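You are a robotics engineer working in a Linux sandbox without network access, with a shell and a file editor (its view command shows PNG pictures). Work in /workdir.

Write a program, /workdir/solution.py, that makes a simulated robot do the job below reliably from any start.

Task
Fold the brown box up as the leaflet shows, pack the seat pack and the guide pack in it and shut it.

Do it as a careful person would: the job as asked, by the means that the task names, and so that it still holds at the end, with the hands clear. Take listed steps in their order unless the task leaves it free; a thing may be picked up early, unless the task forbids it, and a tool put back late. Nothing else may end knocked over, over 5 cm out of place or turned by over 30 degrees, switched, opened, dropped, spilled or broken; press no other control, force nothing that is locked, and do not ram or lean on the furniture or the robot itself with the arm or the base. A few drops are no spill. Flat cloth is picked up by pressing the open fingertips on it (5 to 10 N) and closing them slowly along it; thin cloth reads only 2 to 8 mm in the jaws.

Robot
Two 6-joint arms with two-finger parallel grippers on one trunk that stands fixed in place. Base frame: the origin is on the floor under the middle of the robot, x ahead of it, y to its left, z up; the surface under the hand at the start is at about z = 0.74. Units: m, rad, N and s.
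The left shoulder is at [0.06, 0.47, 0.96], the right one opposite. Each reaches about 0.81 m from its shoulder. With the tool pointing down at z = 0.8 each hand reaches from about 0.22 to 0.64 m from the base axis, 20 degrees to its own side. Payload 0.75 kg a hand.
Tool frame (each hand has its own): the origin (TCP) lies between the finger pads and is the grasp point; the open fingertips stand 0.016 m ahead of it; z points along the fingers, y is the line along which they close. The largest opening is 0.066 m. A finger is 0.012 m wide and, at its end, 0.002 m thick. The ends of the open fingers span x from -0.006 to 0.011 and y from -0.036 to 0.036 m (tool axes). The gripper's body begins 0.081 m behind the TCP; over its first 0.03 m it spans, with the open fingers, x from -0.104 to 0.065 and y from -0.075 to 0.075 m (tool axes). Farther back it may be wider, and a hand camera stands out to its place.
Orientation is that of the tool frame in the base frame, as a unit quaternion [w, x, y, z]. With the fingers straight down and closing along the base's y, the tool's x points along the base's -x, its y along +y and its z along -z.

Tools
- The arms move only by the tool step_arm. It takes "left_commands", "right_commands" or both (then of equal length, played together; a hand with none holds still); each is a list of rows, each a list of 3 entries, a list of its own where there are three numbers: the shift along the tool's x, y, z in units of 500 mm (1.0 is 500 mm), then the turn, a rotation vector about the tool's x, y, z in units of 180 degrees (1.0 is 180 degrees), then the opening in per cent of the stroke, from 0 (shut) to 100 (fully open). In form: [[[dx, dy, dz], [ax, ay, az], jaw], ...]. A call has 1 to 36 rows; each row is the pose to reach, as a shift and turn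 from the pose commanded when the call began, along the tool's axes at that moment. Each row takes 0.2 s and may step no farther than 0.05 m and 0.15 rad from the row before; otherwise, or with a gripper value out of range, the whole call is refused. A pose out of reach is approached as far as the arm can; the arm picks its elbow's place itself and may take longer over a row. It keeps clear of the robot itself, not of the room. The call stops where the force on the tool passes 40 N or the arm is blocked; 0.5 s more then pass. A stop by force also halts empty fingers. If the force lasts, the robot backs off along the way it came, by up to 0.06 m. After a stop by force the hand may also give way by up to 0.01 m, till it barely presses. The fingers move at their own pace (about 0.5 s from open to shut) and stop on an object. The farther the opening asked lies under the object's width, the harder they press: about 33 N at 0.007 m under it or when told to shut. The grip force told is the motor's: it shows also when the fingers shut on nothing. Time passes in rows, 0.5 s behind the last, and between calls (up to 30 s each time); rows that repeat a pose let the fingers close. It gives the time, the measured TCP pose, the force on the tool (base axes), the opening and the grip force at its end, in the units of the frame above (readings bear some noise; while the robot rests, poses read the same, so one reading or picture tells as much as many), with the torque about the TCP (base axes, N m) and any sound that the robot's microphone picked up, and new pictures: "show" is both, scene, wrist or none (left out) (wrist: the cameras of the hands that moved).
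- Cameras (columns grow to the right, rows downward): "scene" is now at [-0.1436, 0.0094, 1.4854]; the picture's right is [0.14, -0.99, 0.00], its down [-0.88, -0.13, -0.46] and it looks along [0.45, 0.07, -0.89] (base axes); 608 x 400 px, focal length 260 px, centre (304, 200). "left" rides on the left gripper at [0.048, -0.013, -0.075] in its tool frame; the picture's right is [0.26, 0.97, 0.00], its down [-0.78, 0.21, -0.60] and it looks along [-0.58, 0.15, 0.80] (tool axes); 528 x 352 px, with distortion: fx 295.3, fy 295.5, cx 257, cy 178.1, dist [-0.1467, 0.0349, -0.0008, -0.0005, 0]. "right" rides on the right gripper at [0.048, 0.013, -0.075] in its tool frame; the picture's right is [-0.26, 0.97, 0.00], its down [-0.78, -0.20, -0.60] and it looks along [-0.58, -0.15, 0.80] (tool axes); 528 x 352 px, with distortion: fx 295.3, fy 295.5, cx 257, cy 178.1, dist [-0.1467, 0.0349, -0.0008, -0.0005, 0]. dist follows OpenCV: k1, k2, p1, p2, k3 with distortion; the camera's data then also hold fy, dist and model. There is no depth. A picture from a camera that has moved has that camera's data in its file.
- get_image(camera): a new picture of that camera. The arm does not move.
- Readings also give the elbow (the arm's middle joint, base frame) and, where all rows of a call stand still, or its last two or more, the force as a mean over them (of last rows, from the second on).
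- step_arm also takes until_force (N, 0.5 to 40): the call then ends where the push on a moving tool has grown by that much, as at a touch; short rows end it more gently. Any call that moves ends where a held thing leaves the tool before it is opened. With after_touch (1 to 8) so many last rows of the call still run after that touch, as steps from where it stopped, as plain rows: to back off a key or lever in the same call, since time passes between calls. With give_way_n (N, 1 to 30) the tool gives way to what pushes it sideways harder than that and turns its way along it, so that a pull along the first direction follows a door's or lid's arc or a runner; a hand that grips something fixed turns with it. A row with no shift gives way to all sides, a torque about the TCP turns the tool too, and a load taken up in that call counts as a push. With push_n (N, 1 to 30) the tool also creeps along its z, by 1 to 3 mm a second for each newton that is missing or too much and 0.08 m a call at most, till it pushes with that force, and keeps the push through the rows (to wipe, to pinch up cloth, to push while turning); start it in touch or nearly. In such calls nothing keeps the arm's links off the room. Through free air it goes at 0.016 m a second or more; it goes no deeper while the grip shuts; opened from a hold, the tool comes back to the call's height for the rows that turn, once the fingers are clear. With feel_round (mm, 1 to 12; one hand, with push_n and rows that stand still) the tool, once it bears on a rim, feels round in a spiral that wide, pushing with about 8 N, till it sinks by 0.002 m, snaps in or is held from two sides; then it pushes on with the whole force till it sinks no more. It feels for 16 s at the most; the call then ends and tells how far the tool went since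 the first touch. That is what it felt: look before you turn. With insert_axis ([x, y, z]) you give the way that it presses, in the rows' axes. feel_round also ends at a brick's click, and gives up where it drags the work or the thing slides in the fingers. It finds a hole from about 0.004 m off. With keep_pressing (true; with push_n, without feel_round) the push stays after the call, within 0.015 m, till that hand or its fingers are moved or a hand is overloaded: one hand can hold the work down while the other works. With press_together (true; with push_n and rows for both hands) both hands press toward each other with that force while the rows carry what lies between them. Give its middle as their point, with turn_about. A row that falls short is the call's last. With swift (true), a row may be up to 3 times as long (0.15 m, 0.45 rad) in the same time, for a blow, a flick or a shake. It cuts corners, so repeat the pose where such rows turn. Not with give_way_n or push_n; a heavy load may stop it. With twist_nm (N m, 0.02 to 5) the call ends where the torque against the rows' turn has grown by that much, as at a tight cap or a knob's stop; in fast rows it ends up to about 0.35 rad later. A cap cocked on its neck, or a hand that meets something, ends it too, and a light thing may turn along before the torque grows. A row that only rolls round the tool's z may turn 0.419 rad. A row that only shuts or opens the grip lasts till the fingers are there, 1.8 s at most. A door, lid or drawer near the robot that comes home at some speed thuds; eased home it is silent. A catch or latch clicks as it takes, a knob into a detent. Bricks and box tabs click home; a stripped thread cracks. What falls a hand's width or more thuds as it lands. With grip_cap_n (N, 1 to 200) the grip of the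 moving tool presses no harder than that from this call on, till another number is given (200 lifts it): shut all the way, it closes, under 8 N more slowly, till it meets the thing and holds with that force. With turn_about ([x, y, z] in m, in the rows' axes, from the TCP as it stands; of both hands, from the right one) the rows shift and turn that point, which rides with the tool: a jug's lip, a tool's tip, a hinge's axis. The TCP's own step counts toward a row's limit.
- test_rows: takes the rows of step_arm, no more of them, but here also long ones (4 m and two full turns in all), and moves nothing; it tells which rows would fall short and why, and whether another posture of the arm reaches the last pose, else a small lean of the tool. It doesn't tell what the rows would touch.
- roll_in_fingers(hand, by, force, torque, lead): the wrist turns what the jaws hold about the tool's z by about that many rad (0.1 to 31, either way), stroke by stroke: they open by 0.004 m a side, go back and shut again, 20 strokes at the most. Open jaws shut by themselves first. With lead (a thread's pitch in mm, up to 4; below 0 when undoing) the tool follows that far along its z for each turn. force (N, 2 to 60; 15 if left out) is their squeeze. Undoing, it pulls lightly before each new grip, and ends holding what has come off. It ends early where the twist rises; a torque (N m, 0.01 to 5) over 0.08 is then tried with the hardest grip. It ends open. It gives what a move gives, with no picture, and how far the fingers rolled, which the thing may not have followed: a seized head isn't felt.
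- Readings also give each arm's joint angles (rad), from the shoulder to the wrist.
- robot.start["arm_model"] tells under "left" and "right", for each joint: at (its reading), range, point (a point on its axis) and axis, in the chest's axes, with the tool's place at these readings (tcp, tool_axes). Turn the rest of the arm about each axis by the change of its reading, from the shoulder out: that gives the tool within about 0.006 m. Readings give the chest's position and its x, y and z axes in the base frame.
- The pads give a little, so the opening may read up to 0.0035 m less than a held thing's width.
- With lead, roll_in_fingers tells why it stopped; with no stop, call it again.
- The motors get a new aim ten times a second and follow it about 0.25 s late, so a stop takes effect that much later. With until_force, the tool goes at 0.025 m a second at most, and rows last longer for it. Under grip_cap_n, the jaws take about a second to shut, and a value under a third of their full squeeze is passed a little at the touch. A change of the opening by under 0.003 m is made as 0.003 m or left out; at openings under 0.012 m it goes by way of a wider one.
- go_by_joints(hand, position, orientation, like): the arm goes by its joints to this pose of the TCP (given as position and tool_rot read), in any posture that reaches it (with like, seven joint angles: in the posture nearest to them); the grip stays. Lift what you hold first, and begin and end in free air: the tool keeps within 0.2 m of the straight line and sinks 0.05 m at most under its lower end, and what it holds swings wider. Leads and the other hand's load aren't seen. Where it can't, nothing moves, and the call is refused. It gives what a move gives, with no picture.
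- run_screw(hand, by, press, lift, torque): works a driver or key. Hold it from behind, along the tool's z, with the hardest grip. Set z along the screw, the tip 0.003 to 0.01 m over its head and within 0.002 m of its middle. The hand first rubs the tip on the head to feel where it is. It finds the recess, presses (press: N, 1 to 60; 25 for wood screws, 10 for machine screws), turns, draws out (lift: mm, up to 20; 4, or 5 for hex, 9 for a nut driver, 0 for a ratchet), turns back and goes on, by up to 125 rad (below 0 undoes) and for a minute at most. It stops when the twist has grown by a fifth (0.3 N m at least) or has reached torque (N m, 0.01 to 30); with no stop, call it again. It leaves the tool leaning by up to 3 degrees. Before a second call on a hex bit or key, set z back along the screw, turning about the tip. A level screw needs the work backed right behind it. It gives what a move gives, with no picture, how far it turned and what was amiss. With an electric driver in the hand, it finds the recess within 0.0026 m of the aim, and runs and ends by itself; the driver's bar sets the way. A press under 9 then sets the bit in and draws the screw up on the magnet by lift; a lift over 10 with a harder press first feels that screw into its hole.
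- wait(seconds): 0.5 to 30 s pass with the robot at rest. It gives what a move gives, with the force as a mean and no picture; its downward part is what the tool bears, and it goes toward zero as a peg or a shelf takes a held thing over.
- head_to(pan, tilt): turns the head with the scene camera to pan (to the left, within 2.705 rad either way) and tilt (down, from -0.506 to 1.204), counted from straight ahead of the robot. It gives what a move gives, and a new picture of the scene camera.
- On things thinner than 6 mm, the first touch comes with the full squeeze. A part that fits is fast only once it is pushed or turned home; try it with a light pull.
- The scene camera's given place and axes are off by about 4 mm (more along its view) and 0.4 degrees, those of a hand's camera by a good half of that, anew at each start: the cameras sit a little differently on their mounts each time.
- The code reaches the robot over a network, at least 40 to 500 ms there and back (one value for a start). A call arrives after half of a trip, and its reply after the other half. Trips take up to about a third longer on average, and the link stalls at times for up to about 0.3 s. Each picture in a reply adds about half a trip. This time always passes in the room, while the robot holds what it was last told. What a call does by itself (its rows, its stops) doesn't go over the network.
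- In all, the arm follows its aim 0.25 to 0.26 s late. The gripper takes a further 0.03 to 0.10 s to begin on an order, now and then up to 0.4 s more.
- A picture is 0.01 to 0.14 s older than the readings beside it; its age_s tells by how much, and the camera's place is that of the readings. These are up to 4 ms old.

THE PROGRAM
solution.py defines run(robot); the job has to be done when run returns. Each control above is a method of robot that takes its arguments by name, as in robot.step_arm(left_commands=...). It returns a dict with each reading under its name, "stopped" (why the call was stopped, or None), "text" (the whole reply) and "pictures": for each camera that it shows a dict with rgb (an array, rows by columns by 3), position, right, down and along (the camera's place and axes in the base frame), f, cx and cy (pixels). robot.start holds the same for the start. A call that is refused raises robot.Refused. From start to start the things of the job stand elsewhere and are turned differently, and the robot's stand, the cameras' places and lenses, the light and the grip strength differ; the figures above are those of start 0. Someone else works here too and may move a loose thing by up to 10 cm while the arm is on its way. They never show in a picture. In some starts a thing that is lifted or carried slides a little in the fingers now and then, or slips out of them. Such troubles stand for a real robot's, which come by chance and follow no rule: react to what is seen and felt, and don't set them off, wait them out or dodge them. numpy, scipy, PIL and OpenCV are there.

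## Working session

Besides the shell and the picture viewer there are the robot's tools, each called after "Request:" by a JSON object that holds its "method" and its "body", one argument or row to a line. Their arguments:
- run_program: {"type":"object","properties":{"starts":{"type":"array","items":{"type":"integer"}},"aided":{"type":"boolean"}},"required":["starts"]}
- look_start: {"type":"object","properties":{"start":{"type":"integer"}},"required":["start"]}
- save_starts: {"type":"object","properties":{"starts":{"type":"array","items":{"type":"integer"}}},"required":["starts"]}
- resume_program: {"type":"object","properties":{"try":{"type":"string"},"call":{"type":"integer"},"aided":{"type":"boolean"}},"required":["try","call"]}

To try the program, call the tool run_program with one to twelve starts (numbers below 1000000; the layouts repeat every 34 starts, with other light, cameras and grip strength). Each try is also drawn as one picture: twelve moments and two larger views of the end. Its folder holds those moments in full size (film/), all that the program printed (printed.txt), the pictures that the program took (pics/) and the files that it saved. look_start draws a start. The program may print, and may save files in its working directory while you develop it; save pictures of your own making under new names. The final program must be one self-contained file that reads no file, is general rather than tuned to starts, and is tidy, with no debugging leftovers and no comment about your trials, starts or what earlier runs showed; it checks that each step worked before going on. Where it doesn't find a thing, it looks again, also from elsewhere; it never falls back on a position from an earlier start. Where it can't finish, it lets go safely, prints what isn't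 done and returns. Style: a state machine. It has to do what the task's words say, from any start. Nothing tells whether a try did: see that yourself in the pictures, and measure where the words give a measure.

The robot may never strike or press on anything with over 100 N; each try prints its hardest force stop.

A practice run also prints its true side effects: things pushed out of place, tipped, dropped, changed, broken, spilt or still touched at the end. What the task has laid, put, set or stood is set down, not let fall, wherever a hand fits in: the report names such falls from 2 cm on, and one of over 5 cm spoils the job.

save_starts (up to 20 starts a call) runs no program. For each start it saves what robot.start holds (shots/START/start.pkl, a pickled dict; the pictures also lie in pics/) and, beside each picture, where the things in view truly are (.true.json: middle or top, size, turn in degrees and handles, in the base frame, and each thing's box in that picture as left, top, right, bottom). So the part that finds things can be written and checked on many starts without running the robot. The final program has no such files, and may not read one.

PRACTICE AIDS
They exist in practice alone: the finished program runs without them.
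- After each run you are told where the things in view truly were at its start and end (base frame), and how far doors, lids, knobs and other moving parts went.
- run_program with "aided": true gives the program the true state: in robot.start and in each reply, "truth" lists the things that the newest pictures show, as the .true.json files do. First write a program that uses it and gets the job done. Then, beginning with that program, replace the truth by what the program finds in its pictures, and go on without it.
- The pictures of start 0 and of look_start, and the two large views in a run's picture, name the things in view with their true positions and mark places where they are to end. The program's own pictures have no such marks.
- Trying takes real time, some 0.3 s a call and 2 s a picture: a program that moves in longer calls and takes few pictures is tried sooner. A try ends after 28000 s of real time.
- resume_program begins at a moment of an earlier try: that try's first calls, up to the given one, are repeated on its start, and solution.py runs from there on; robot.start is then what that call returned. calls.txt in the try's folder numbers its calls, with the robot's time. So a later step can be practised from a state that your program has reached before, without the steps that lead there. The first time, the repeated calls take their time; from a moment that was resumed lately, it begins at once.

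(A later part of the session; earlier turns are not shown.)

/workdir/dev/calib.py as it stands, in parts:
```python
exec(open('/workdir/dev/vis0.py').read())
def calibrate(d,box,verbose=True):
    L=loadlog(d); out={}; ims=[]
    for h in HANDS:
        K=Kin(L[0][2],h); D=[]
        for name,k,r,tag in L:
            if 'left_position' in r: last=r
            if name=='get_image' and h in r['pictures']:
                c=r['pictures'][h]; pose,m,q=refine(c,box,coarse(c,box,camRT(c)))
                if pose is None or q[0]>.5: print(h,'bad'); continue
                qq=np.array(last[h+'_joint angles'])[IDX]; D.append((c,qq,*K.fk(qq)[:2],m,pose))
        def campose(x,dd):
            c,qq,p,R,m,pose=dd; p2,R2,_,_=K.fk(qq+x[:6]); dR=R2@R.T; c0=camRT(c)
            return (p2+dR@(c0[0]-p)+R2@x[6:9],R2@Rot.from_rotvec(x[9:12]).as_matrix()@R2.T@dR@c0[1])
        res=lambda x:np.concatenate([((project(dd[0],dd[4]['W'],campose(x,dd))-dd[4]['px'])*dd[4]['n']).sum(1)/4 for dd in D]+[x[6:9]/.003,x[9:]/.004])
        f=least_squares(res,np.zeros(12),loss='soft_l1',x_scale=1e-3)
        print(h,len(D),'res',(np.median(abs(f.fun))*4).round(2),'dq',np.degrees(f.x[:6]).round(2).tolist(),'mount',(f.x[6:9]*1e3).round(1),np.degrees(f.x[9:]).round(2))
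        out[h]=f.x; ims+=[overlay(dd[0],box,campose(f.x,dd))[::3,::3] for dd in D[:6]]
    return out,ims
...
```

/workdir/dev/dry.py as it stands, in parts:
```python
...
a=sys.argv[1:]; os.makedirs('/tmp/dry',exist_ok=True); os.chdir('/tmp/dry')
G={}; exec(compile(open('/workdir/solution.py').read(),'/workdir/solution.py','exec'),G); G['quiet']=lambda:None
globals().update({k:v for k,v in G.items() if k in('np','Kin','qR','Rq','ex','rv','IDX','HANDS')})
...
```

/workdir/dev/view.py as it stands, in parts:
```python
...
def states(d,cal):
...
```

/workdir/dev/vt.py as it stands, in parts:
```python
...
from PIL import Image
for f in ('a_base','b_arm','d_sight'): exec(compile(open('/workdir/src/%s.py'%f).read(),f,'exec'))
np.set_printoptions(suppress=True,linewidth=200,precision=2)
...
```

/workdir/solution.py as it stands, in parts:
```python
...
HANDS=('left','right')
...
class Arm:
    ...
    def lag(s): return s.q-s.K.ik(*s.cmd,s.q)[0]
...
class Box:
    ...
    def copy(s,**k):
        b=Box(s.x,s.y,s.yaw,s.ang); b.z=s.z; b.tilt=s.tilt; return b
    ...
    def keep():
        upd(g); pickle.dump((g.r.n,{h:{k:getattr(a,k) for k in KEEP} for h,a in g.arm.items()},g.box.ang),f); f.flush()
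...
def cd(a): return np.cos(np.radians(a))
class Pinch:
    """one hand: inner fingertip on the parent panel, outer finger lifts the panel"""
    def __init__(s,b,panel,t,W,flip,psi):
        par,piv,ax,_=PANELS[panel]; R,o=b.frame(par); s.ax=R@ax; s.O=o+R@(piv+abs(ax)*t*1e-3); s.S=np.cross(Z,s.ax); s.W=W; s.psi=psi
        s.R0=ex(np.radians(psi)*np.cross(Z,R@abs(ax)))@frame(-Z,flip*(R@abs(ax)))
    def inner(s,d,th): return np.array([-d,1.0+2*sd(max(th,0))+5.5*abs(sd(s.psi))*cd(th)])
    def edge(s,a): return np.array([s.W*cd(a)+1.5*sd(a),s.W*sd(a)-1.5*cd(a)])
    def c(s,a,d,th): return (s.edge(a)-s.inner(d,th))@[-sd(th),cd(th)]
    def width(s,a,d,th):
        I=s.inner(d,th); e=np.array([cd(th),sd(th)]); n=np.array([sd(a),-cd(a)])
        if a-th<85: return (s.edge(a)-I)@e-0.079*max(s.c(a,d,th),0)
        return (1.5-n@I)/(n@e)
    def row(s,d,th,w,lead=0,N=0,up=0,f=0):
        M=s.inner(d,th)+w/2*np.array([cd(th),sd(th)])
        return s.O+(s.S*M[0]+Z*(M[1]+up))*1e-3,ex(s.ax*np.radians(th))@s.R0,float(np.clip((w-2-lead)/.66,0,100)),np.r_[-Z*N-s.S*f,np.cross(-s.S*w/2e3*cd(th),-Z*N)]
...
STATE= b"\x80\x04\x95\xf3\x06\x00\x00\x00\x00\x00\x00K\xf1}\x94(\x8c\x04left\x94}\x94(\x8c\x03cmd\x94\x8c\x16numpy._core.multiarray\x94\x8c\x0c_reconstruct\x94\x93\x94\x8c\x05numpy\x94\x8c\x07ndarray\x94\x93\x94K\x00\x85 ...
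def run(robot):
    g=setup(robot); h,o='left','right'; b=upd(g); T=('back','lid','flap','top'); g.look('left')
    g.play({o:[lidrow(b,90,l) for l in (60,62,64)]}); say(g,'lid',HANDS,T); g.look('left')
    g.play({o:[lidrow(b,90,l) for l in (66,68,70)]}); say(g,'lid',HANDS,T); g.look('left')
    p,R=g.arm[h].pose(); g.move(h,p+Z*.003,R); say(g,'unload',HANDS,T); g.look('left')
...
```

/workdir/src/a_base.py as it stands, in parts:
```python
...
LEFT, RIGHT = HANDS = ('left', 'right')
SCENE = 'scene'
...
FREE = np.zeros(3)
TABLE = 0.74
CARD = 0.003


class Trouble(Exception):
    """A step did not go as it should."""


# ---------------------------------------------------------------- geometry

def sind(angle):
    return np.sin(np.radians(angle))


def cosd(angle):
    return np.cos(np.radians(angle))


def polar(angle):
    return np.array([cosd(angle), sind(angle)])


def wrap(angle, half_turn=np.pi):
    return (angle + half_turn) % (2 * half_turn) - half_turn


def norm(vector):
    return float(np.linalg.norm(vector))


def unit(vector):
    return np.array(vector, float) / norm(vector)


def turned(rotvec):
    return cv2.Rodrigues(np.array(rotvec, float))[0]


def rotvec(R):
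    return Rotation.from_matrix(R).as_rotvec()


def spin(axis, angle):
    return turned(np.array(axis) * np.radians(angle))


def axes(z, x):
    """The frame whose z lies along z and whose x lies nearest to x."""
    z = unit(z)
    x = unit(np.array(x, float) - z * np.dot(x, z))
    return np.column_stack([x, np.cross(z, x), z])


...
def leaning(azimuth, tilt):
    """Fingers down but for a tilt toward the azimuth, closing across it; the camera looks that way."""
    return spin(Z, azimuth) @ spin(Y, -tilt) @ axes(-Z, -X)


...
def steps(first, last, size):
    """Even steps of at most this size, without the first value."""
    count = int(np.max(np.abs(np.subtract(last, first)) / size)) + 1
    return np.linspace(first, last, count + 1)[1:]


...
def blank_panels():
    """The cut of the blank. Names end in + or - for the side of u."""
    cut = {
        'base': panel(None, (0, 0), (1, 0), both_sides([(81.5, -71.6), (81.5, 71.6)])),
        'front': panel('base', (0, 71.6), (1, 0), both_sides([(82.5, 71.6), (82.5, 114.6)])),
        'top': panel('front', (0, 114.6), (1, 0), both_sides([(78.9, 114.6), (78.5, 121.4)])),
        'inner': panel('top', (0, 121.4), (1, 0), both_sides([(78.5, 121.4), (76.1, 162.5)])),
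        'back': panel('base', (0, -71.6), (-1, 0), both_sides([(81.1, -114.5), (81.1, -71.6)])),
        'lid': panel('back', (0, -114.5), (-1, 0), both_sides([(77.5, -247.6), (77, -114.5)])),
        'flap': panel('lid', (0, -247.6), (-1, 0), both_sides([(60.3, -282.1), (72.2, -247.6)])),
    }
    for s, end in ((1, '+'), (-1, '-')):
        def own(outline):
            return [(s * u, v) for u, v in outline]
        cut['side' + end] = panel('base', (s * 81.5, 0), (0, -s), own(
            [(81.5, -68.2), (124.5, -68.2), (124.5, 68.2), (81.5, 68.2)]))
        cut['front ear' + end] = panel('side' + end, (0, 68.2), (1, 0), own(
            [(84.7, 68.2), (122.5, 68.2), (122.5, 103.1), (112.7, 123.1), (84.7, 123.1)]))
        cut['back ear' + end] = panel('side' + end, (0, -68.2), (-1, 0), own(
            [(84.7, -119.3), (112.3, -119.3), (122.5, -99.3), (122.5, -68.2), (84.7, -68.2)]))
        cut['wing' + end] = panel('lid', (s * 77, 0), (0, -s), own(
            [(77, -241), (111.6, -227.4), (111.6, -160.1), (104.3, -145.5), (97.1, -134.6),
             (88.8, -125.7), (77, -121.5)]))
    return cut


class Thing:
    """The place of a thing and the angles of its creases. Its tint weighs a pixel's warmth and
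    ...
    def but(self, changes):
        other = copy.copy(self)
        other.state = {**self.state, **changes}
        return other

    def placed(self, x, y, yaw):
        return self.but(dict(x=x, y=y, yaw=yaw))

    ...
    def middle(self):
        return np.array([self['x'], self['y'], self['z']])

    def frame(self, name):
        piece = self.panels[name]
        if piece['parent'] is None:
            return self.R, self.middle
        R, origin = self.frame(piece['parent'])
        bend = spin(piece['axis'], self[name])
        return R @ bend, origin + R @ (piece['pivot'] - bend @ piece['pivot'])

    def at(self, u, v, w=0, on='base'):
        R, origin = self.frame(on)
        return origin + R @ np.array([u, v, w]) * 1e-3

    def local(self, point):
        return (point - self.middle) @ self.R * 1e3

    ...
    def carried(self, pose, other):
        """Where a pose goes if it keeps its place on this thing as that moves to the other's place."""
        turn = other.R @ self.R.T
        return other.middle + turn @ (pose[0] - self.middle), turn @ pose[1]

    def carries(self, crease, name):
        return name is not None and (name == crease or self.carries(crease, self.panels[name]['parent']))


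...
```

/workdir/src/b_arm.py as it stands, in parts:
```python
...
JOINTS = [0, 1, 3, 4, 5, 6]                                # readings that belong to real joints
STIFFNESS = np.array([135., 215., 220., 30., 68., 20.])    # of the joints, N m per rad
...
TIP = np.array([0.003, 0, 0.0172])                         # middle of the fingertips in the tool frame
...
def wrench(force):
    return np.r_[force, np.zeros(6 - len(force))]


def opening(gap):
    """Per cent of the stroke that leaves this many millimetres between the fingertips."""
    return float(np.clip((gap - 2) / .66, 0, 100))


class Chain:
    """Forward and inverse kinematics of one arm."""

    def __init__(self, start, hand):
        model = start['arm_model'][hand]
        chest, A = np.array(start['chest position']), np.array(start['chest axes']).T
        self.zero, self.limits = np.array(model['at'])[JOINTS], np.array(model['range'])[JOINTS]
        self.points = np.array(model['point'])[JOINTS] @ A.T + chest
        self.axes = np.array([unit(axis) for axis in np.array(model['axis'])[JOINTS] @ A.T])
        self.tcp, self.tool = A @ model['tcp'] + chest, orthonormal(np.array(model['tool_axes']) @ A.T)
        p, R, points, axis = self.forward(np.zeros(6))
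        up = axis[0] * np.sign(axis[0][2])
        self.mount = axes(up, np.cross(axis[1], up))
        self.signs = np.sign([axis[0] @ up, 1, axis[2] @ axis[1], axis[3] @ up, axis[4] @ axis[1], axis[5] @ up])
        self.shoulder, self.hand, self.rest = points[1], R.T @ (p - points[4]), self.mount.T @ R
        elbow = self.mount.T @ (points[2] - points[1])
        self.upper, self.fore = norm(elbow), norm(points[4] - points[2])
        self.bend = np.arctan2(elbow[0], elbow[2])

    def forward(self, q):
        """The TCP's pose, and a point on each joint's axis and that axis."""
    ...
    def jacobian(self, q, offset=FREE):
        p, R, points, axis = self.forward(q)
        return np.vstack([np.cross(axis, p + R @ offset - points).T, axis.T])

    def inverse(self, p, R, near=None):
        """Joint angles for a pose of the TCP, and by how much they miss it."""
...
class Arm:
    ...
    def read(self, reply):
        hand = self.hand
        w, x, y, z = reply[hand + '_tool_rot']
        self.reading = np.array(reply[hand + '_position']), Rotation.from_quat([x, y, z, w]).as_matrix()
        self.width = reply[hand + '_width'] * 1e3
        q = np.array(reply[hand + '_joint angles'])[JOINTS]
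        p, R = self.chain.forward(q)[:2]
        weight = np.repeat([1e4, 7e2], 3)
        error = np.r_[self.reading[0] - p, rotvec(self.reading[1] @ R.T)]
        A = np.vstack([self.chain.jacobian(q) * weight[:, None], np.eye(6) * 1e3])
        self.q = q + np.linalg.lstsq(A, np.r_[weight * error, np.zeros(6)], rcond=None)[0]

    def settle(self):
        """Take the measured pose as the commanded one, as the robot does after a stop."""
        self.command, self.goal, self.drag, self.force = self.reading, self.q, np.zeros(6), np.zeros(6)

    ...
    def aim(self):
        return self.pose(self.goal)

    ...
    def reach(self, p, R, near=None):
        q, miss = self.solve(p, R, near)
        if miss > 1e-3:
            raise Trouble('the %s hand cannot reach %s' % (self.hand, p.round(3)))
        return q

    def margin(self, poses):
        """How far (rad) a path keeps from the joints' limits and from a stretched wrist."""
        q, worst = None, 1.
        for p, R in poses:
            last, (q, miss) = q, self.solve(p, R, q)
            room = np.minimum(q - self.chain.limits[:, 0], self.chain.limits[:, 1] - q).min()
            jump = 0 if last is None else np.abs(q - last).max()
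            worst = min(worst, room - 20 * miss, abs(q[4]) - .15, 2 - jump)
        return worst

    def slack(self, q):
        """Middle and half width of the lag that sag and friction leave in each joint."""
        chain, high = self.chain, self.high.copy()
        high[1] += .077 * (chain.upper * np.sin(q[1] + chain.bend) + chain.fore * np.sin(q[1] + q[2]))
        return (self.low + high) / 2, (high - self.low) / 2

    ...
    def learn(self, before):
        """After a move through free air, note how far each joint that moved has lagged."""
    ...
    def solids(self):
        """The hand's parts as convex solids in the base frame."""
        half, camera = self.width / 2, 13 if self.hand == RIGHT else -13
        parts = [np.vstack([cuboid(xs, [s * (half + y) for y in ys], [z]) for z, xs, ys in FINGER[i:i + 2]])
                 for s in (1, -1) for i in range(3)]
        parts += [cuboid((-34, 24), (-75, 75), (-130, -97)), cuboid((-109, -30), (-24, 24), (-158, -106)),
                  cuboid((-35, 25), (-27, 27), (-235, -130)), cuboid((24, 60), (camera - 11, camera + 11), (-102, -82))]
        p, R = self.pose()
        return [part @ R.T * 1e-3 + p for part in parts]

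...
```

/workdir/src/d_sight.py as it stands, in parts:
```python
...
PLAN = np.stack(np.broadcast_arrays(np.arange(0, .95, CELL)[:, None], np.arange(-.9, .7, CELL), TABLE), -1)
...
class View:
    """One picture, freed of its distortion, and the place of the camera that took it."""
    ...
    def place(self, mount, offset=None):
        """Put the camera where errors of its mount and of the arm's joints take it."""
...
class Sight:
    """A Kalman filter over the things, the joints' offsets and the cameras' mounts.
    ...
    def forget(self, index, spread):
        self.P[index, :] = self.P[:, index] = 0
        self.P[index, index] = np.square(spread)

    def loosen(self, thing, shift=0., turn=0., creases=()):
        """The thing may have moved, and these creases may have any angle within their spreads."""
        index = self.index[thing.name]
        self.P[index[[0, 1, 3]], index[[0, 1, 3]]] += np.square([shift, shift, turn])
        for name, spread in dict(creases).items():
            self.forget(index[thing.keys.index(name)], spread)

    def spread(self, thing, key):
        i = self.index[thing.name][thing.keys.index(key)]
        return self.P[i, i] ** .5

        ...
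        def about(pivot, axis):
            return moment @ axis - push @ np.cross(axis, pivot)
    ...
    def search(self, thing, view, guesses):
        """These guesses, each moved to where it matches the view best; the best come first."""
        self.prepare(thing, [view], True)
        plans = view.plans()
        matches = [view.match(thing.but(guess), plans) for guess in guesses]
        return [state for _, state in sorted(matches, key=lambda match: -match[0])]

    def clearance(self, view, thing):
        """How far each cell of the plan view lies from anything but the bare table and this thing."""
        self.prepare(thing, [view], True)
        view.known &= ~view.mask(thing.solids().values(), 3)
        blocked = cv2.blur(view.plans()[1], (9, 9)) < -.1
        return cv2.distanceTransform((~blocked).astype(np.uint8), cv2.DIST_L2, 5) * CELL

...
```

View /tmp/a.png

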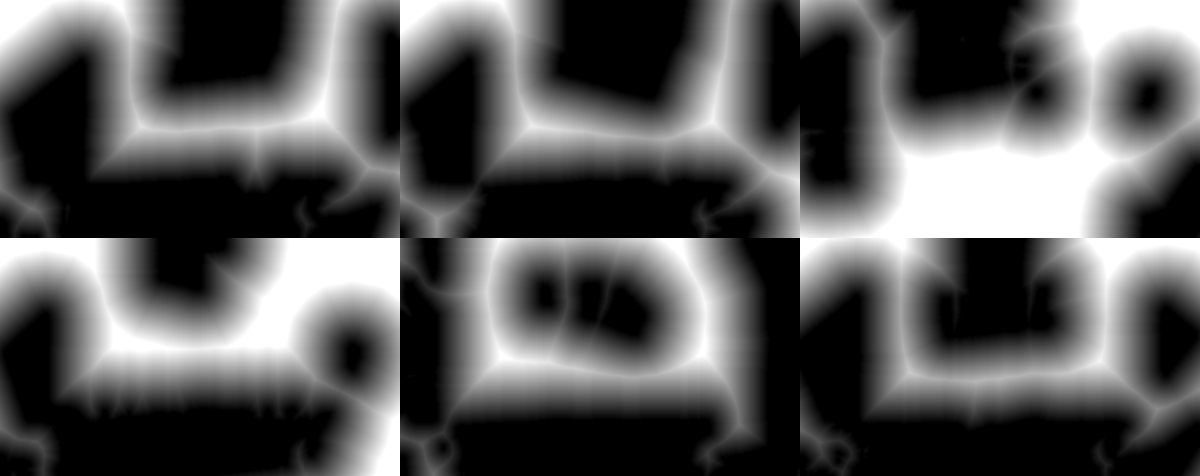

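```bash
cd /workdir; mv src/d_sight.py src/c_sight.py; sed -i "s/'d_sight'/'c_sight'/" dev/vt.py
cat > src/d_rig.py <<'E'


# ---------------------------------------------------------------- moving

class Path:
    """Rows for one hand: the pose of its fingertips, their opening and the force that they exert."""

    def __init__(self, hand):
        self.hand, self.rows = hand, []
        (self.p, self.R), self.jaw, self.force = hand.aim(), hand.jaw, hand.force

    def add(self, p, R, jaw=None, force=FREE):
        self.p, self.R, self.jaw, self.force = p, R, self.jaw if jaw is None else jaw, wrench(force)
        self.rows.append((p, R, self.jaw, self.force))
        return self

    def through(self, rows):
        for row in rows:
            self.add(*row)
        return self

    def stay(self, count, jaw=None):
        return self.through([(self.p, self.R, jaw, self.force)] * count)

    def to(self, p=None, R=None, jaw=None, force=FREE, step=.02, turn=.1):
        """A straight line, along which the force changes too."""
        p0, R0, force0 = self.p, self.R, self.force
        shift, twist = FREE if p is None else p - p0, FREE if R is None else rotvec(R @ R0.T)
        change = wrench(force) - force0
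        rows = max(norm(shift) / step, norm(twist) / turn, norm(change) / 4, .1)
        return self.through((p0 + shift * k, turned(twist * k) @ R0, jaw, force0 + change * k)
                            for k in steps(0, 1, 1 / rows))

    def by(self, shift, **options):
        return self.to(self.p + shift, **options)

    def back(self, distance, **options):
        return self.by(-self.R[:, 2] * distance, **options)

    def swing(self, p, R, jaw):
        """Evenly in each joint, so that the wrist may change its posture."""
        hand = self.hand
        first, last = hand.reach(self.p, self.R, hand.goal), hand.reach(p, R)
        rows = max(np.abs(last - first).max() / .12, norm(p - self.p) / .035, .1)
        return self.through((*hand.pose(first + (last - first) * k), jaw) for k in steps(0, 1, 1 / rows))

    def play(self, free=False, **options):
        hand, before = self.hand, self.hand.q
        hand.send(hand.commands(self.rows), **options)
        if free:
            hand.learn(before)


class Hand(Arm):
    """An arm that can be moved."""

    def __init__(self, rig, name):
        super().__init__(rig.robot.start, name)
        self.rig, self.side = rig, 1 if name == LEFT else -1

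    def path(self):
        return Path(self)

    def jump(self, p, R):
        """Go by the joints through free air. The robot and this program then agree on the command."""
        q = self.reach(p, R)
        command = self.chain.forward(q - self.slack(q)[0])[:2]
        x, y, z, w = Rotation.from_matrix(command[1]).as_quat().tolist()
        for _ in range(3):
            reply = self.rig.call('go_by_joints', hand=self.name, position=command[0].tolist(),
                                  orientation=[w, x, y, z], like=np.insert(q, 2, 0).tolist())
            self.settle()
            if not reply['stopped']:
                self.command, self.goal = command, q
                return
        raise Trouble('the %s hand was stopped: %s' % (self.name, reply['stopped']))

    def split(self, commands):
        """The same way in steps that the robot takes."""
        out, (p0, R0) = [], self.command
        for p, R, jaw in commands:
            twist = rotvec(R @ R0.T)
            rows = max(norm(p - p0) / .049, norm(twist) / .148, .1)
            out += [(p0 + (p - p0) * k, turned(twist * k) @ R0, jaw) for k in steps(0, 1, 1 / rows)]
            p0, R0 = p, R
        return out

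    def send(self, commands, laden=False, **options):
        """Play TCP commands. The robot also stops when card slides out from between the fingers;
        unless a load should stay there, the rest is played all the same."""
        other, stops = self.rig.hands[RIGHT if self.name == LEFT else LEFT], 0
        while commands:
            commands, (p0, R0), held = self.split(commands), self.command, other.command
            rows = [[((p - p0) @ R0 / .5).tolist(), (rotvec(R0.T @ R) / np.pi).tolist(), float(jaw)]
                    for p, R, jaw in commands[:36]]
            reply = self.rig.call('step_arm', **{self.name + '_commands': rows}, **options)
            self.command, self.jaw = commands[len(rows) - 1][:2], rows[-1][2]
            slip = re.search(r'in row (\d+).*left the tool', reply['stopped'] or '')
            if slip and not laden and stops < 5:
                self.command, other.command = self.reading, other.reading
                commands, stops = commands[max(int(slip[1]) - 2, 0):], stops + 1
                if other.force.any():
                    other.send([(*held, other.jaw)], laden=True)
            elif reply['stopped'] or 'out of reach' in reply['text']:
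                for hand in (self, other) if reply['stopped'] else (self,):
                    hand.settle()
                raise Trouble('the %s hand was stopped: %s' % (self.name, reply['stopped'] or 'out of reach'))
            else:
                commands = commands[36:]

    def track(self, rows, lead=FREE, chunk=3):
        """Play rows a few at a time; a lead over them takes up what the fingertips lag. Gives that lead."""
        for i in range(0, len(rows), chunk):
            part = rows[i:i + chunk]
            self.path().through((p + lead, *rest) for p, *rest in part).play()
            lead = lead + .7 * (part[-1][0] - self.pose()[0])
            lead = lead * .02 / max(norm(lead), .02)
        return lead

    def travel(self, p, R, jaw, height, **options):
        """Up to this height, across and down. Wide turns of the wrist are made on the hand's own side."""
        def raised(point):
            return np.r_[point[:2], max(point[2], height)]

        def aside(point):
            return np.array([point[0], self.side * max(self.side * point[1], .18), max(point[2], height + .04)])
        path = self.path()
        path.to(raised(path.p))
        if np.abs(self.reach(p, R) - self.goal)[3:].max() > .5:
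            path.to(aside(path.p), step=.035).swing(aside(p), R, jaw)
        path.to(raised(p), R, jaw, step=.035).to(p).play(free=True, **options)


class Rig:
    """The robot with its hands, cameras and microphone."""

    def __init__(self, robot):
        self.robot, self.clicks = robot, 0
        self.hands = {name: Hand(self, name) for name in HANDS}

    def call(self, tool, **arguments):
        try:
            reply = getattr(self.robot, tool)(**arguments)
        except self.robot.Refused as refusal:
            raise Trouble('%s was refused: %s' % (tool, refusal))
        if 'left_position' in reply:
            for hand in self.hands.values():
                hand.read(reply)
        self.clicks += reply['text'].count('click')
        return reply

    def look(self, camera):
        return View(camera, self.call('get_image', camera=camera)['pictures'][camera], self.hands.get(camera))

    def wait(self, seconds):
        self.call('wait', seconds=seconds)
E
python3 - <<'E'
p='/workdir/src/b_arm.py'; s=open(p).read()
s=s.replace("def __init__(self, start, hand):\n        self.hand, self.chain = hand, Chain(start, hand)","def __init__(self, start, name):\n        self.name, self.chain = name, Chain(start, name)")
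s=s.replace("""        hand = self.hand
        w, x, y, z = reply[hand + '_tool_rot']
        self.reading = np.array(reply[hand + '_position']), Rotation.from_quat([x, y, z, w]).as_matrix()
        self.width = reply[hand + '_width'] * 1e3
        q = np.array(reply[hand + '_joint angles'])[JOINTS]
""","""        w, x, y, z = reply[self.name + '_tool_rot']
        self.reading = np.array(reply[self.name + '_position']), Rotation.from_quat([x, y, z, w]).as_matrix()
        self.width = reply[self.name + '_width'] * 1e3
        q = np.array(reply[self.name + '_joint angles'])[JOINTS]
""")
s=s.replace("% (self.hand, p.round(3))","% (self.name, p.round(3))").replace("13 if self.hand == RIGHT","13 if self.name == RIGHT")
open(p,'w').write(s)
E
cat > src/e_bench.py <<'E'


# ---------------------------------------------------------------- skills

class Bench:
    """The robot at its table: finding things, going to them, gripping them and moving the box about."""

    def __init__(self, robot):
        self.rig = Rig(robot)
        self.left, self.right = self.hands = self.rig.hands[LEFT], self.rig.hands[RIGHT]
        self.box = Thing('brown box', blank_panels(), (1, 0))
        self.packs = [pack('guide pack', 60, 46, 20, (1, 1)), pack('seat pack', 78, 42, 24, (-1, -2))]
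        self.sight = Sight(self.rig.hands, [self.box] + self.packs)

    # Looking

    def see(self, thing, *hands, shift=.002, turn=1., creases=(), guesses=({},)):
        """Fit a thing, near where it was, to new pictures from the head and these hands."""
        views = [self.rig.look(camera) for camera in [SCENE] + [hand.name for hand in hands]]
        self.sight.loosen(thing, shift, turn, creases)
        if shift > .01:
            guesses = self.sight.search(thing, views[0], guesses)
        if not self.sight.fit(thing, views, guesses):
            raise Lost(thing)

    def find(self, thing):
        """Search the whole table for a thing, from the head and, failing that, from elsewhere."""
        for camera, pan in ((SCENE, None), (SCENE, .25), (SCENE, -.25), (LEFT, 0), (RIGHT, None)):
            if pan is not None:
                self.rig.call('head_to', pan=pan, tilt=1.1)
                self.sight.remount(SCENE)
            if camera != SCENE:
                self.watch(self.rig.hands[camera])
            if self.sight.locate(thing, self.rig.look(camera)):
                return
        raise Trouble('the %s is not to be seen' % thing.name)

    # Going about

    def headroom(self, hand):
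        """The height at which a hand passes over all that stands up on its side of the box."""
        corners = self.box.corners()
        if hand is self.left:
            corners = corners[self.box.local(corners)[:, 1] > -75]
        return max(corners[:, 2].max(), TABLE + .02) + .045

    def travel(self, hand, p, R, jaw=100, **options):
        hand.travel(p, R, jaw, self.headroom(hand), **options)

    def park(self, hand):
        """Out of the head's view."""
        hand.jump(np.array([.3, hand.side * .42, 1.]), leaning(-hand.side * 30, 0))

    def watch(self, hand):
        """Clear of the box, with the hand's camera on it."""
        y = np.clip(self.box['y'] + hand.side * .32, -.45, .3)
        self.travel(hand, np.array([.34, y, .94]), leaning(-hand.side * 75, 0))

    def approach(self, hand, thing, plan, jaw, back=.04, **options):
        """Go to just short of a planned pose and look again. Gives the pose as it is planned now."""
        p, R = plan()
        self.travel(hand, p - R[:, 2] * back, R, jaw, **options)
        self.see(thing, hand)
        p, R = plan()
        return hand.path().to(p - R[:, 2] * back * .75, R), p

    def press(self, hand, plan, force):
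        """Press both open fingertips down."""
        path, p = self.approach(hand, self.box, plan, 100)
        path.to(p + Z * .012).to(p, step=.005).to(force=-Z * force).stay(1).play()

    def lift(self, hand, height=.07):
        hand.path().to(*hand.pose()).by(Z * .01, step=.005).by(Z * (height - .01)).play()

    def grip(self, hand, thing, plan, width, jaw=45, back=.04, cap=25):
        path, p = self.approach(hand, thing, plan, jaw, back, grip_cap_n=cap)
        path.to(p, step=.01).stay(7, jaw=0).play()
        self.check_grip(hand, width)

    def check_grip(self, hand, width):
        if not width[0] < hand.width < width[1]:
            raise Trouble('the %s hand reads a width of %.1f mm' % (hand.name, hand.width))

    def release(self, hand, jaw=35, back=.05):
        hand.path().to().stay(3, jaw).back(back, step=.012).play()

    # Moving the box

    def on_floor(self, u, v, azimuth, tilt):
        """A plan for fingertips on the card, in the box's own axes."""
        return lambda: (self.box.at(u, v, 1 + 5.7 * abs(sind(tilt))), self.box.R @ leaning(azimuth, tilt))

    def lies_at(self, place, tolerance=1.):
        box = self.box
        miss = box['x'] - place[0], box['y'] - place[1], wrap(box['yaw'] - place[2], 180)
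        return (np.abs(miss) < np.array([.01, .02, 5]) * tolerance).all()

    def slide(self, place, tolerance=1.):
        """Drag the box to a place (x, y, yaw) with the right hand's fingertips."""
        box, hand = self.box, self.right
        for _ in range(4):
            if self.lies_at(place, tolerance):
                return
            goal, v = box.placed(*place), -10 if box['side+'] > 45 else CENTROID
            plans = [self.on_floor(0, v, azimuth, tilt) for tilt in (10, 0, 20, 30) for azimuth in (90, 0, 180, 270)]
            plan = max(plans, key=lambda plan: min(hand.margin([plan(), box.carried(plan(), goal)]), .25))
            self.press(hand, plan, 13)
            for _ in range(3):
                self.drag(hand, goal)
                if self.lies_at(place, .7):
                    break
            self.lift(hand)
            self.see(box, hand, shift=.004, turn=2)
        if not self.lies_at(place, 2 * tolerance):
            raise Trouble('the box does not slide to its place')

    def drag(self, hand, goal):
        box, start = self.box, hand.pose()
        rows = hand.path().to(*box.carried(start, goal), force=hand.force, step=.008, turn=.04).rows
        lead = FREE
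        for part in (rows + rows[-1:], rows[-1:] * 2):
            hand.path().through((p + lead, *rest) for p, *rest in part).play()
            lead = lead + (rows[-1][0] - hand.pose()[0]) * [1, 1, 0]
        hand.path().to(*hand.pose(), force=hand.force).stay(1).play()
        box.follow(start, hand.pose())
        self.see(box, shift=.006, turn=5)

    def clamp(self, hand, u, tilt):
        """Grip the double front wall from above."""
        def plan():
            return self.box.at(u, 68.2, 22 + 5.5 * abs(sind(tilt))), self.box.R @ leaning(0, tilt)
        self.grip(hand, self.box, plan, (6.5, 11), jaw=50, cap=200)

    def steer(self, hand, place):
        """Take the clamped box to a place and hold it down there."""
        box, start = self.box, hand.pose()
        hand.path().to(*box.carried(hand.aim(), box.placed(*place)), step=.012, turn=.06).to(force=-Z * 6).stay(1).play()
        box.follow(start, hand.pose())
        self.check_grip(hand, (6.5, 11))
E
cat > src/f_job.py <<'E'


# ---------------------------------------------------------------- the folds

class Pinch:
    """Raising a side with one hand: one fingertip holds the floor down at a depth inside the
    crease, while the other pushes on the side's edge and the hand tips over. It is worked out
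    in the plane across the crease."""

    HEIGHT = 43

    def __init__(self, box, end):
        self.out, self.axis = box.R @ X * end, box.R @ Y * -end
        self.origin, self.R = box.at(end * 81.5, -20), box.R @ leaning(90, 0)
        self.angle = box['side' + END[end]]
        self.tip = -1.8 if self.angle < 10 else -1
        self.depth = min(63 - self.edge(self.angle)[0], self.HEIGHT - 2)
        self.wide = min(68, self.edge(self.angle)[0] + self.depth + 7)

    def edge(self, angle):
        return self.HEIGHT * polar(angle) + 1.5 * polar(angle - 90)

    def inner(self, tip):
        return np.array([-self.depth, 1 + 2 * sind(max(tip, 0))])

    def contact(self, angle, tip):
        """How far up the outer finger the side's edge lies."""
        return (self.edge(angle) - self.inner(tip)) @ polar(tip + 90)

    def gap(self, angle, tip):
        if angle - tip < 85:
            return (self.edge(angle) - self.inner(tip)) @ polar(tip) - .079 * max(self.contact(angle, tip), 0)
        return (1.5 - polar(angle - 90) @ self.inner(tip)) / (polar(angle - 90) @ polar(tip))

    def row(self, tip, gap, down=0., push=0., lead=0., up=0.):
        out, height = self.inner(tip) + gap / 2 * polar(tip)
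        moment = np.cross(self.out * gap / 2e3 * cosd(tip), Z * down)
        return (self.origin + (self.out * out + Z * (height + up)) * 1e-3, spin(self.axis, tip) @ self.R,
                opening(gap - lead), np.r_[-Z * down - self.out * push, moment])

    def course(self, goal):
        """Tips of the hand and angles of the side: first with the edge sticking to the outer
        finger, then with it sliding up that finger."""
        course, angle = [(self.tip, self.angle)], self.angle
        for tip in steps(self.tip, 36, 2.15):
            angles = np.arange(angle, tip + 90, .25)
            angle = min(angles, key=lambda a: abs(self.contact(a, tip) - self.contact(*course[0][::-1])))
            course.append((tip, angle))
            if angle >= goal:
                return course, []
        return course, [(tip, a) for a in steps(angle, goal, 5)] if angle - tip > 36 else []


class Job(Bench):
    """The state machine. Each state checks its own work and gives the name of the next."""

    def look(self):
        for hand in self.hands:
            self.park(hand)
        for thing in [self.box] + self.packs:
            self.find(thing)
        return 'calibrate'

    def calibrate(self):
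        """Learn the joints' offsets and the cameras' mounts from several views of the flat blank."""
        for hand in self.hands:
            for roll, azimuth, tilt, distance in VIEWS:
                R = spin(np.r_[polar(-hand.side * azimuth - 90), 0], tilt) @ leaning(-hand.side * roll, 0)
                camera, along = R @ [.045, -hand.side * .013, -.092], R @ unit([-.5, hand.side * .13, .86])
                p = self.box.at(0, -30) - along * distance - camera
                while hand.reach_of(p, R) > .53:
                    p = p + unit((hand.chain.shoulder - p) * [1, 1, 0]) * .015
                hand.path().to(np.maximum(p, [.29, -1, 0]), R, step=.03).play(free=True)
                self.see(self.box, hand, shift=0, turn=0)
            self.park(hand)
        return 'clear_table'

    def clear_table(self):
        """Move packs that lie where the box is to be folded."""
        for item in self.packs:
            self.see(item, shift=.005, turn=3)
        for item in sorted(self.packs, key=self.crowding):
            if item['y'] < .21:
                other, = (other for other in self.packs if other is not item)
                spots = [item.placed(x, y, 90) for y in (.25, .28) for x in np.arange(.33, .5, .02)]
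                spot = max(spots, key=lambda spot: min(norm(spot.middle - other.middle), .1) * 10
                           - norm(spot.middle - item.middle))
                self.carry(item, lambda: spot, .03)
        self.park(self.left)
        return 'turn_blank'

    def crowding(self, item):
        """How near the other pack comes to the fingers that grip this one."""
        others = np.vstack([other.corners() for other in self.packs if other is not item])
        fingers = [item.at(0, side * 33) for side in (1, -1)]
        return -min(norm(finger - others.mean(0)) for finger in fingers)

    def carry(self, item, goal, height):
        """Pick a pack up and set it down where goal() has it, at this height over the table."""
        hand, width = self.left, item.size[1] * 1e3
        widths = width - 5, width + 3

        def pose(thing, azimuth, tilt):
            return thing.middle + Z * (.007 - item.size[2] / 2), thing.R @ leaning(azimuth, tilt)
        grips = [(azimuth, tilt) for tilt in (0, 10, -10, 20, -20) for azimuth in (0, 180)]
        take, put = (max(grips, key=lambda grip: min(hand.margin([pose(thing, *grip)]), .4)) for thing in (item, goal()))
        self.grip(hand, item, lambda: pose(item, *take), widths, jaw=opening(width + 18), back=.06, cap=15)
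        put = put[0], take[1] if put[0] == take[0] else take[1]
        self.held = item
        self.sight.known.remove(item)
        p, R = pose(goal(), *put)
        hand.path().by(Z * height, step=.008).to(np.r_[p[:2], TABLE + .007 + height], R, step=.015).play(laden=True)
        self.check_grip(hand, widths)
        self.see(self.box, hand)
        p, R = pose(goal(), *put)
        hand.path().to(np.r_[p[:2], TABLE + .007 + height], R).to(p, step=.006).to(force=-Z * 3).stay(2).play(laden=True)
        self.check_grip(hand, widths)
        self.release(hand, opening(width + 7), .075)
        self.held = None
        item.state = goal().state
        self.sight.known.append(item)
        self.see(item, hand, shift=.004, turn=4)

    def turn_blank(self):
        """Bring the blank's front wall round to the left, where the table leaves most room for that."""
        box = self.box
        if abs(wrap(box['yaw'], 180)) > 70:
            room = self.sight.clearance(self.rig.look(SCENE), box)
            usable = (PLAN[..., 0] > .36) & (PLAN[..., 0] < .48) & (PLAN[..., 1] > -.52) & (PLAN[..., 1] < -.15)
            spot = PLAN[usable][np.argmax(np.minimum(room, .26)[usable] + .02 * PLAN[usable][:, 1])]
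            for yaw in np.linspace(wrap(box['yaw'], 180), 0, 4):
                self.slide((*(spot + spin(Z, yaw) @ Y * -CENTROID * 1e-3)[:2], yaw), 2)
        return 'raise_sides'

    def raise_sides(self):
        for end in (1, -1):
            name = 'side' + END[end]
            for _ in range(8):
                if self.box[name] > 76:
                    break
                self.slide((.4, -.11, 0), 1.5)
                self.pinch(end)
            else:
                raise Trouble('a side does not stay up')
        return 'fold_ears'

    def pinch(self, end):
        """One stroke at a side. The last bends it far over and holds it, for card springs back."""
        hand, box, name = self.right, self.box, 'side' + END[end]

        def plan():
            pinch = Pinch(box, end)
            return pinch.row(pinch.tip, pinch.wide)[:2]
        last, down = box[name] > 45, 17
        most, cap = (4, 8) if box[name] > 5 else (7, 10.5)
        path, p = self.approach(hand, box, plan, opening(Pinch(box, end).wide), .03 + .043 * sind(box[name]), grip_cap_n=cap)
        pinch = Pinch(box, end)
        path.to(p + Z * .01, jaw=opening(pinch.wide), step=.008).to(p, step=.005)
        path.through(pinch.row(pinch.tip, pinch.wide, down * k) for k in (.3, .6, 1, 1)).play()
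        pinch.origin[2] += hand.pose()[0][2] - p[2]

        def row(tip, angle, share=1.):
            push = min(most, max(4, most - (tip - 10) / 2.5)) * np.clip((45 - angle + tip) / 20, 0, 1)
            return pinch.row(tip, pinch.gap(angle, tip), down, push * share, np.clip((60 - angle + tip) / 3, 1, 16) * share)
        sticking, sliding = pinch.course(141 if last else 115)
        hand.path().add(*pinch.row(pinch.tip, pinch.wide - 3, down)).through(
            row(*sticking[0], share) for share in (0, .3, .8, 1, 1, 1)).play()
        for part, force in ((sticking[:8], cap), (sticking[8:], 8), (sliding, 13)):
            if part:
                hand.path().through(row(*point) for point in part).play(grip_cap_n=force)
        if last:
            self.rig.wait(30)
        tip = sticking[-1][0]
        path = hand.path().through(pinch.row(tip, gap, down * .6) for gap in steps(hand.width + 2, 68, 4))
        path.through(pinch.row(tip, 68, down * k, up=up) for k, up in ((.6, 0), (.3, 0), (0, 3), (0, 12), (0, 30), (0, 50)))
        path.by(Z * .03).to(R=pinch.R).play()
        ears = {edge + ' ear' + END[end]: 5 for edge in ('front', 'back')}
        self.see(box, hand, shift=.02, turn=4, creases={name: 40, **ears},
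                 guesses=[{name: angle} for angle in np.arange(max(box[name], 0), 100, 20)])

    def crease(self, name, spot, grip, top, back=.035, others=lambda angle: {}):
        """Grip a panel by its faces, bend it far over, hold it there and bring it back upright."""
        hand, box = self.right, self.box

        def pose(angles):
            bent = box.but(angles)
            return bent.at(*spot, on=name), bent.frame(name)[0] @ grip
        self.grip(hand, box, lambda: pose({}), (1, 4), back=back)
        hand.path().through(pose({name: angle, **others(angle)}) for angle in steps(box[name], top, 6.5)).stay(1).play()
        self.check_grip(hand, (1, 4))
        self.rig.wait(10)
        bent = {name: top, **others(top)}
        rest = {key: 86 if key == name else box[key] for key in bent}
        hand.path().through(pose({key: bent[key] + (rest[key] - bent[key]) * k for key in bent})
                            for k in steps(0, 1, 7 / (top - 86))).play()
        self.check_grip(hand, (1, 4))
        self.release(hand, 32, max(back, .05))
        box.state[name] = 86

    def fold_ears(self):
        box = self.box
        self.slide((.39, -.19, 0))
        self.watch(self.right)
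        self.press(self.left, self.on_floor(0, 148, 90, -30), 12)
        for edge, toward in (('front', 1), ('back', -1)):
            for end in (1, -1):
                name, side = edge + ' ear' + END[end], 'side' + END[end]
                if box[name] < 75:
                    self.crease(name, (end * 108.5, toward * 100), axes(-end * X, end * toward * Y), 147,
                                others=lambda angle: {side: min(84, box[side])})
                    self.sight.loosen(box, creases={name: 3, side: 3})
        self.lift(self.left)
        self.watch(self.left)
        return 'crease_front'

    def tip_over(self, hand, v, angle, seconds, rise, down):
        """Tip the gripped box about a crease of its floor, so that the table bends what lies beyond."""
        box, (p, R) = self.box, hand.aim()
        pivot, axis = box.at(0, v), box.R @ X * -np.sign(v)

        def row(a):
            turn = spin(axis, a)
            return pivot + turn @ (p - pivot) + Z * min(rise, a * 3e-4), turn @ R, 0, -Z * min(down, a / 15)
        hand.path().through(row(a) for a in steps(0, angle, 5)).play()
        self.rig.wait(seconds)
        hand.path().through(row(a) for a in steps(angle, 0, 5)).play()

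    def crease_front(self):
        """Lift the front wall off the table, so that a finger gets under its edge."""
        hand, box = self.left, self.box
        self.slide((.385, -.05, 0))
        self.watch(self.right)
        if box['front'] < 9:
            self.grip(hand, box, lambda: (box.at(-99, 46, on='side-'), box.frame('side-')[0] @ axes(X, Y)), (1, 4))
            self.tip_over(hand, 71.6, 62, 4, .004, 0)
            self.release(hand)
            self.watch(hand)
            box.state['front'] = 14
            self.see(box, hand, self.right, shift=.005, turn=3, creases={'front': 8, 'top': 1.5, 'inner': 1.5})
        if box['front'] < 7:
            raise Trouble('the front wall lies flat')
        return 'roll_front'

    def roll_front(self):
        """Push the front wall up by its edge, curl the inner wall over and down, and latch it."""
        hand, box = self.left, self.box
        self.press(self.right, self.on_floor(-20, -12, -90, -25), 16)

        def row(middle, lean, roll, gap, force):
            v, w = middle + polar(90 - lean) * 5.5 * sind(roll)
            return (box.at(-30, 71.6 + v, w), box.R @ spin(X, -lean) @ leaning(0, roll), opening(gap), box.R @ np.r_[0, force])

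        def push(angles, out=0):
            front, top, inner = np.cumsum(angles)
            edge = 43 * polar(front) + 6.8 * polar(top) + 40 * polar(inner) + 1.5 * polar(inner - 90)
            gap, first = np.interp(inner, [30, 90, 140], [18, 44, 44]), sum(start())
            finger = edge - 8 * polar(max(inner, 75)) + polar(-40) * np.interp(inner, [120, 170], [2, 0])
            force = np.interp(inner, [first, min(first + 40, 109), 110, 150], [0, 2.3, 2.5, 4.5]) * (out == 0)
            return row(finger + polar(-40) * gap / 2 + [out, 0], 40, 0, gap, polar(inner + 90) * force)

        def curl(lean, gap, height, lead, inward, down):
            return row([1.5, height] - polar(-lean) * gap / 2, lean, np.interp(lean, [0, 30], [30, 0]), gap - lead, [-inward, -down])

        def start():
            return np.array([box['front'], box['top'], box['inner']])
        path, _ = self.approach(hand, box, lambda: push(start(), 14)[:2], push(start())[2], grip_cap_n=200)
        path.to(*push(start(), 14)[:3], step=.01).through(push(start(), out) for out in (10, 6, 3, 0)).play()
        lead, last = FREE, start()
        for angles in np.maximum([(52, 9, 7), (76, 8, 7), (89, 12, 9), (90, 38, 12)], start()):
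            lead, last = hand.track([push(k) for k in steps(last, angles, [3, 6, 6])], lead), angles
        for first, last in zip(CURL, CURL[1:]):
            hand.path().through(curl(*k) for k in np.linspace(first, last, 5)[1:]).play()
        self.check_grip(hand, (7, 16))
        box.state.update(front=90, top=52, inner=115)
        return 'latch_front'

    def latch_front(self):
        """One hand keeps the double wall together while the other presses its top till the tabs click."""
        holder, presser, box = self.left, self.right, self.box
        p, R = holder.pose()
        holder.path().to(p, R, 0, -Z * 3).stay(3).play(grip_cap_n=7)
        for _ in range(3):
            p, R = holder.pose()
            if box.local(p)[2] > 26:
                holder.path().to(p - Z * .012, R, force=-Z * 13, step=.004).stay(2).play()
        holder.path().to(*holder.pose(), force=-Z * 5).stay(2).play()
        self.lift(presser, .06)
        R = box.R @ spin(Y, 6) @ spin(X, 25) @ leaning(-65, 0)
        presser.path().to(box.at(55, -15, 70), R, 0).to(box.at(55, 60, 70)).play(grip_cap_n=10)
        self.see(box, presser, shift=.004, turn=2, creases={'front': 1, 'top': 6, 'inner': 8})
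        p, clicks = box.at(55, 66, 47.5), self.rig.clicks
        lead = presser.track([(p + Z * .005, R)] * 6, chunk=2) * [1, 1, 0]
        for force in (0, 12, 18, 25):
            presser.path().to(p + lead, force=box.R @ [0, .25 * force, -force]).stay(1).play()
        for cap in (5, 3, 5, 8):
            if self.rig.clicks == clicks:
                holder.path().to(*holder.pose(), force=-Z * 8).stay(4).play(grip_cap_n=cap)
        presser.path().to(*presser.pose()).by(Z * .02).to(box.at(55, -40, 100)).play()
        self.release(holder, 50)
        for hand in self.hands:
            self.watch(hand)
        self.see(box, *self.hands, shift=.005, turn=3, creases={'front': 30, 'top': 30, 'inner': 40},
                 guesses=[dict(front=90, top=78, inner=102), dict(front=52, top=42, inner=70)])
        if box['front'] < 80 or self.rig.clicks == clicks:
            raise Trouble('the front wall has not latched')
        box.state.update(front=90, top=78, inner=102)
        self.sight.loosen(box, creases={'front': 1, 'top': 1, 'inner': 1})
        return 'crease_back'

    def crease_back(self):
        hand, box = self.right, self.box
        if box['back'] < 25:
            self.clamp(hand, 0, 0)
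            self.steer(hand, (.385, -.11, 0))
            self.tip_over(hand, -71.6, 88, 10, 0, 3)
            self.release(hand, 50)
            box.state['back'] = 40
            self.watch(hand)
            self.see(box, *self.hands, shift=.005, turn=3, creases={'back': 12, 'lid': 4})
        if box['back'] < 20:
            raise Trouble('the back wall lies flat')
        return 'fold_lid'

    def fold_lid(self):
        """The lid's wings and flap, with the box turned so that the right hand gets round each."""
        box = self.box
        self.clamp(self.left, -30, 30)
        for end, yaw, raised in ((1, -10, 60), (-1, 20, 45)):
            name = 'wing' + END[end]
            if box[name] < 80:
                self.steer(self.left, (.385, -.09, yaw))
                self.crease(name, (end * 103, -219), spin(Z, end * 24) @ axes(Y, -X), 146, .095,
                            lambda angle: {'back': np.interp(angle, [0, 40], [box['back'], raised])})
                self.watch(self.right)
                self.see(box, *self.hands, creases={name: 8, 'back': 5, 'lid': 3})
        if box['flap'] < 80:
            self.steer(self.left, (.385, -.11, 0))
            self.crease('flap', (0, -267), axes(Y, -X), 144, .05,
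                        lambda angle: {'back': np.interp(angle, [0, 144], [box['back'], 14])})
            box.state['back'] = 27
            self.watch(self.right)
            self.see(box, *self.hands, creases={'flap': 8, 'back': 8, 'lid': 3})
        self.steer(self.left, PACKING)
        self.release(self.left, 50)
        return 'pack'

    def pack(self):
        box = self.box
        for item, u in zip(self.packs, (31, -31)):
            self.watch(self.left)
            self.see(box, self.left, shift=.004, turn=2)
            self.see(item, shift=.005, turn=3)
            if np.abs(box.local(item.middle)[:2]).max() > 60:
                self.carry(item, lambda: item.placed(*box.at(u, -4)[:2], box['yaw'] + 90).but({'z': TABLE + CARD + item.size[2] / 2}), .054)
        return 'shut'

    def shut(self):
        """The right hand swings the lid over; the left holds the box and tucks the flap in."""
        front, back, box = self.left, self.right, self.box

        def lid(wall, angle, radius=115):
            bent = box.but({'back': wall, 'lid': angle})
            R = box.R @ leaning(90, 90 - np.interp(wall + angle, [20, 60, 90, 180], [22, 15, 15, 55]))
            return bent.at(0, -114.5 - radius, -1.5 - 5.5 * abs(bent.frame('lid')[0][:, 2] @ R[:, 0]), 'lid'), R
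        self.press(front, lambda: (box.at(0, 64.6, 49.4), box.R @ leaning(-90, 45)), 12)
        path, p = self.approach(back, box, lambda: lid(box['back'] - 5, 0, 125), 100)
        path.to(p).through(lid(wall, 0, np.interp(wall, [box['back'], 60], [125, 115])) for wall in steps(box['back'], 90, 4.5))
        path.through(lid(90, angle) for angle in steps(0, 62, 3)).play()
        front.path().to(*front.pose()).to(box.at(0, 80, 56), step=.005).play()
        back.path().through(lid(90, angle) for angle in steps(62, 72, 2)).play()
        front.track([(box.at(0, v, 55), front.aim()[1]) for v in (74, 70, 66, 63, 61, 61)], chunk=2)
        back.path().through(lid(90, angle) for angle in steps(72, 80, 1.5)).play()
        front.path().to(box.at(0, 82, 55), step=.008).to(box.at(0, 82, 30)).to(box.at(0, 77, 30)).play()
        back.path().through(lid(90, angle) for angle in steps(80, 94, 1.5)).stay(3).play()
        back.path().to(*back.pose()).by(Z * .05, step=.005).play()
        front.path().back(.05).play()
        box.state.update(back=90, lid=90)
        for hand in self.hands:
            self.watch(hand)
        self.see(box, *self.hands, shift=.005, turn=3, creases={'back': 10, 'lid': 30, 'flap': 5},
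                 guesses=[dict(back=90, lid=90), dict(back=88, lid=72), dict(back=60, lid=45)])
        if box['back'] + box['lid'] < 175:
            raise Trouble('the lid is not shut')
        return 'done'

    def recover(self, trouble):
        for hand in self.hands:
            hand.settle()
            self.release(hand, 60)
        for hand in self.hands:
            self.watch(hand)
        if isinstance(trouble, Lost):
            self.find(trouble.thing)

    def run(self, state='look'):
        failures = 0
        while state != 'done':
            try:
                state, failures = getattr(self, state)(), 0
            except Trouble as trouble:
                print('%s: %s' % (state, trouble))
                failures += 1
                if failures > 2:
                    return
                self.recover(trouble)


def run(robot):
    Job(robot).run()
E
python3 - <<'E'
p='/workdir/src/a_base.py'; s=open(p).read()
s=s.replace('''    """A step did not go as it should."""
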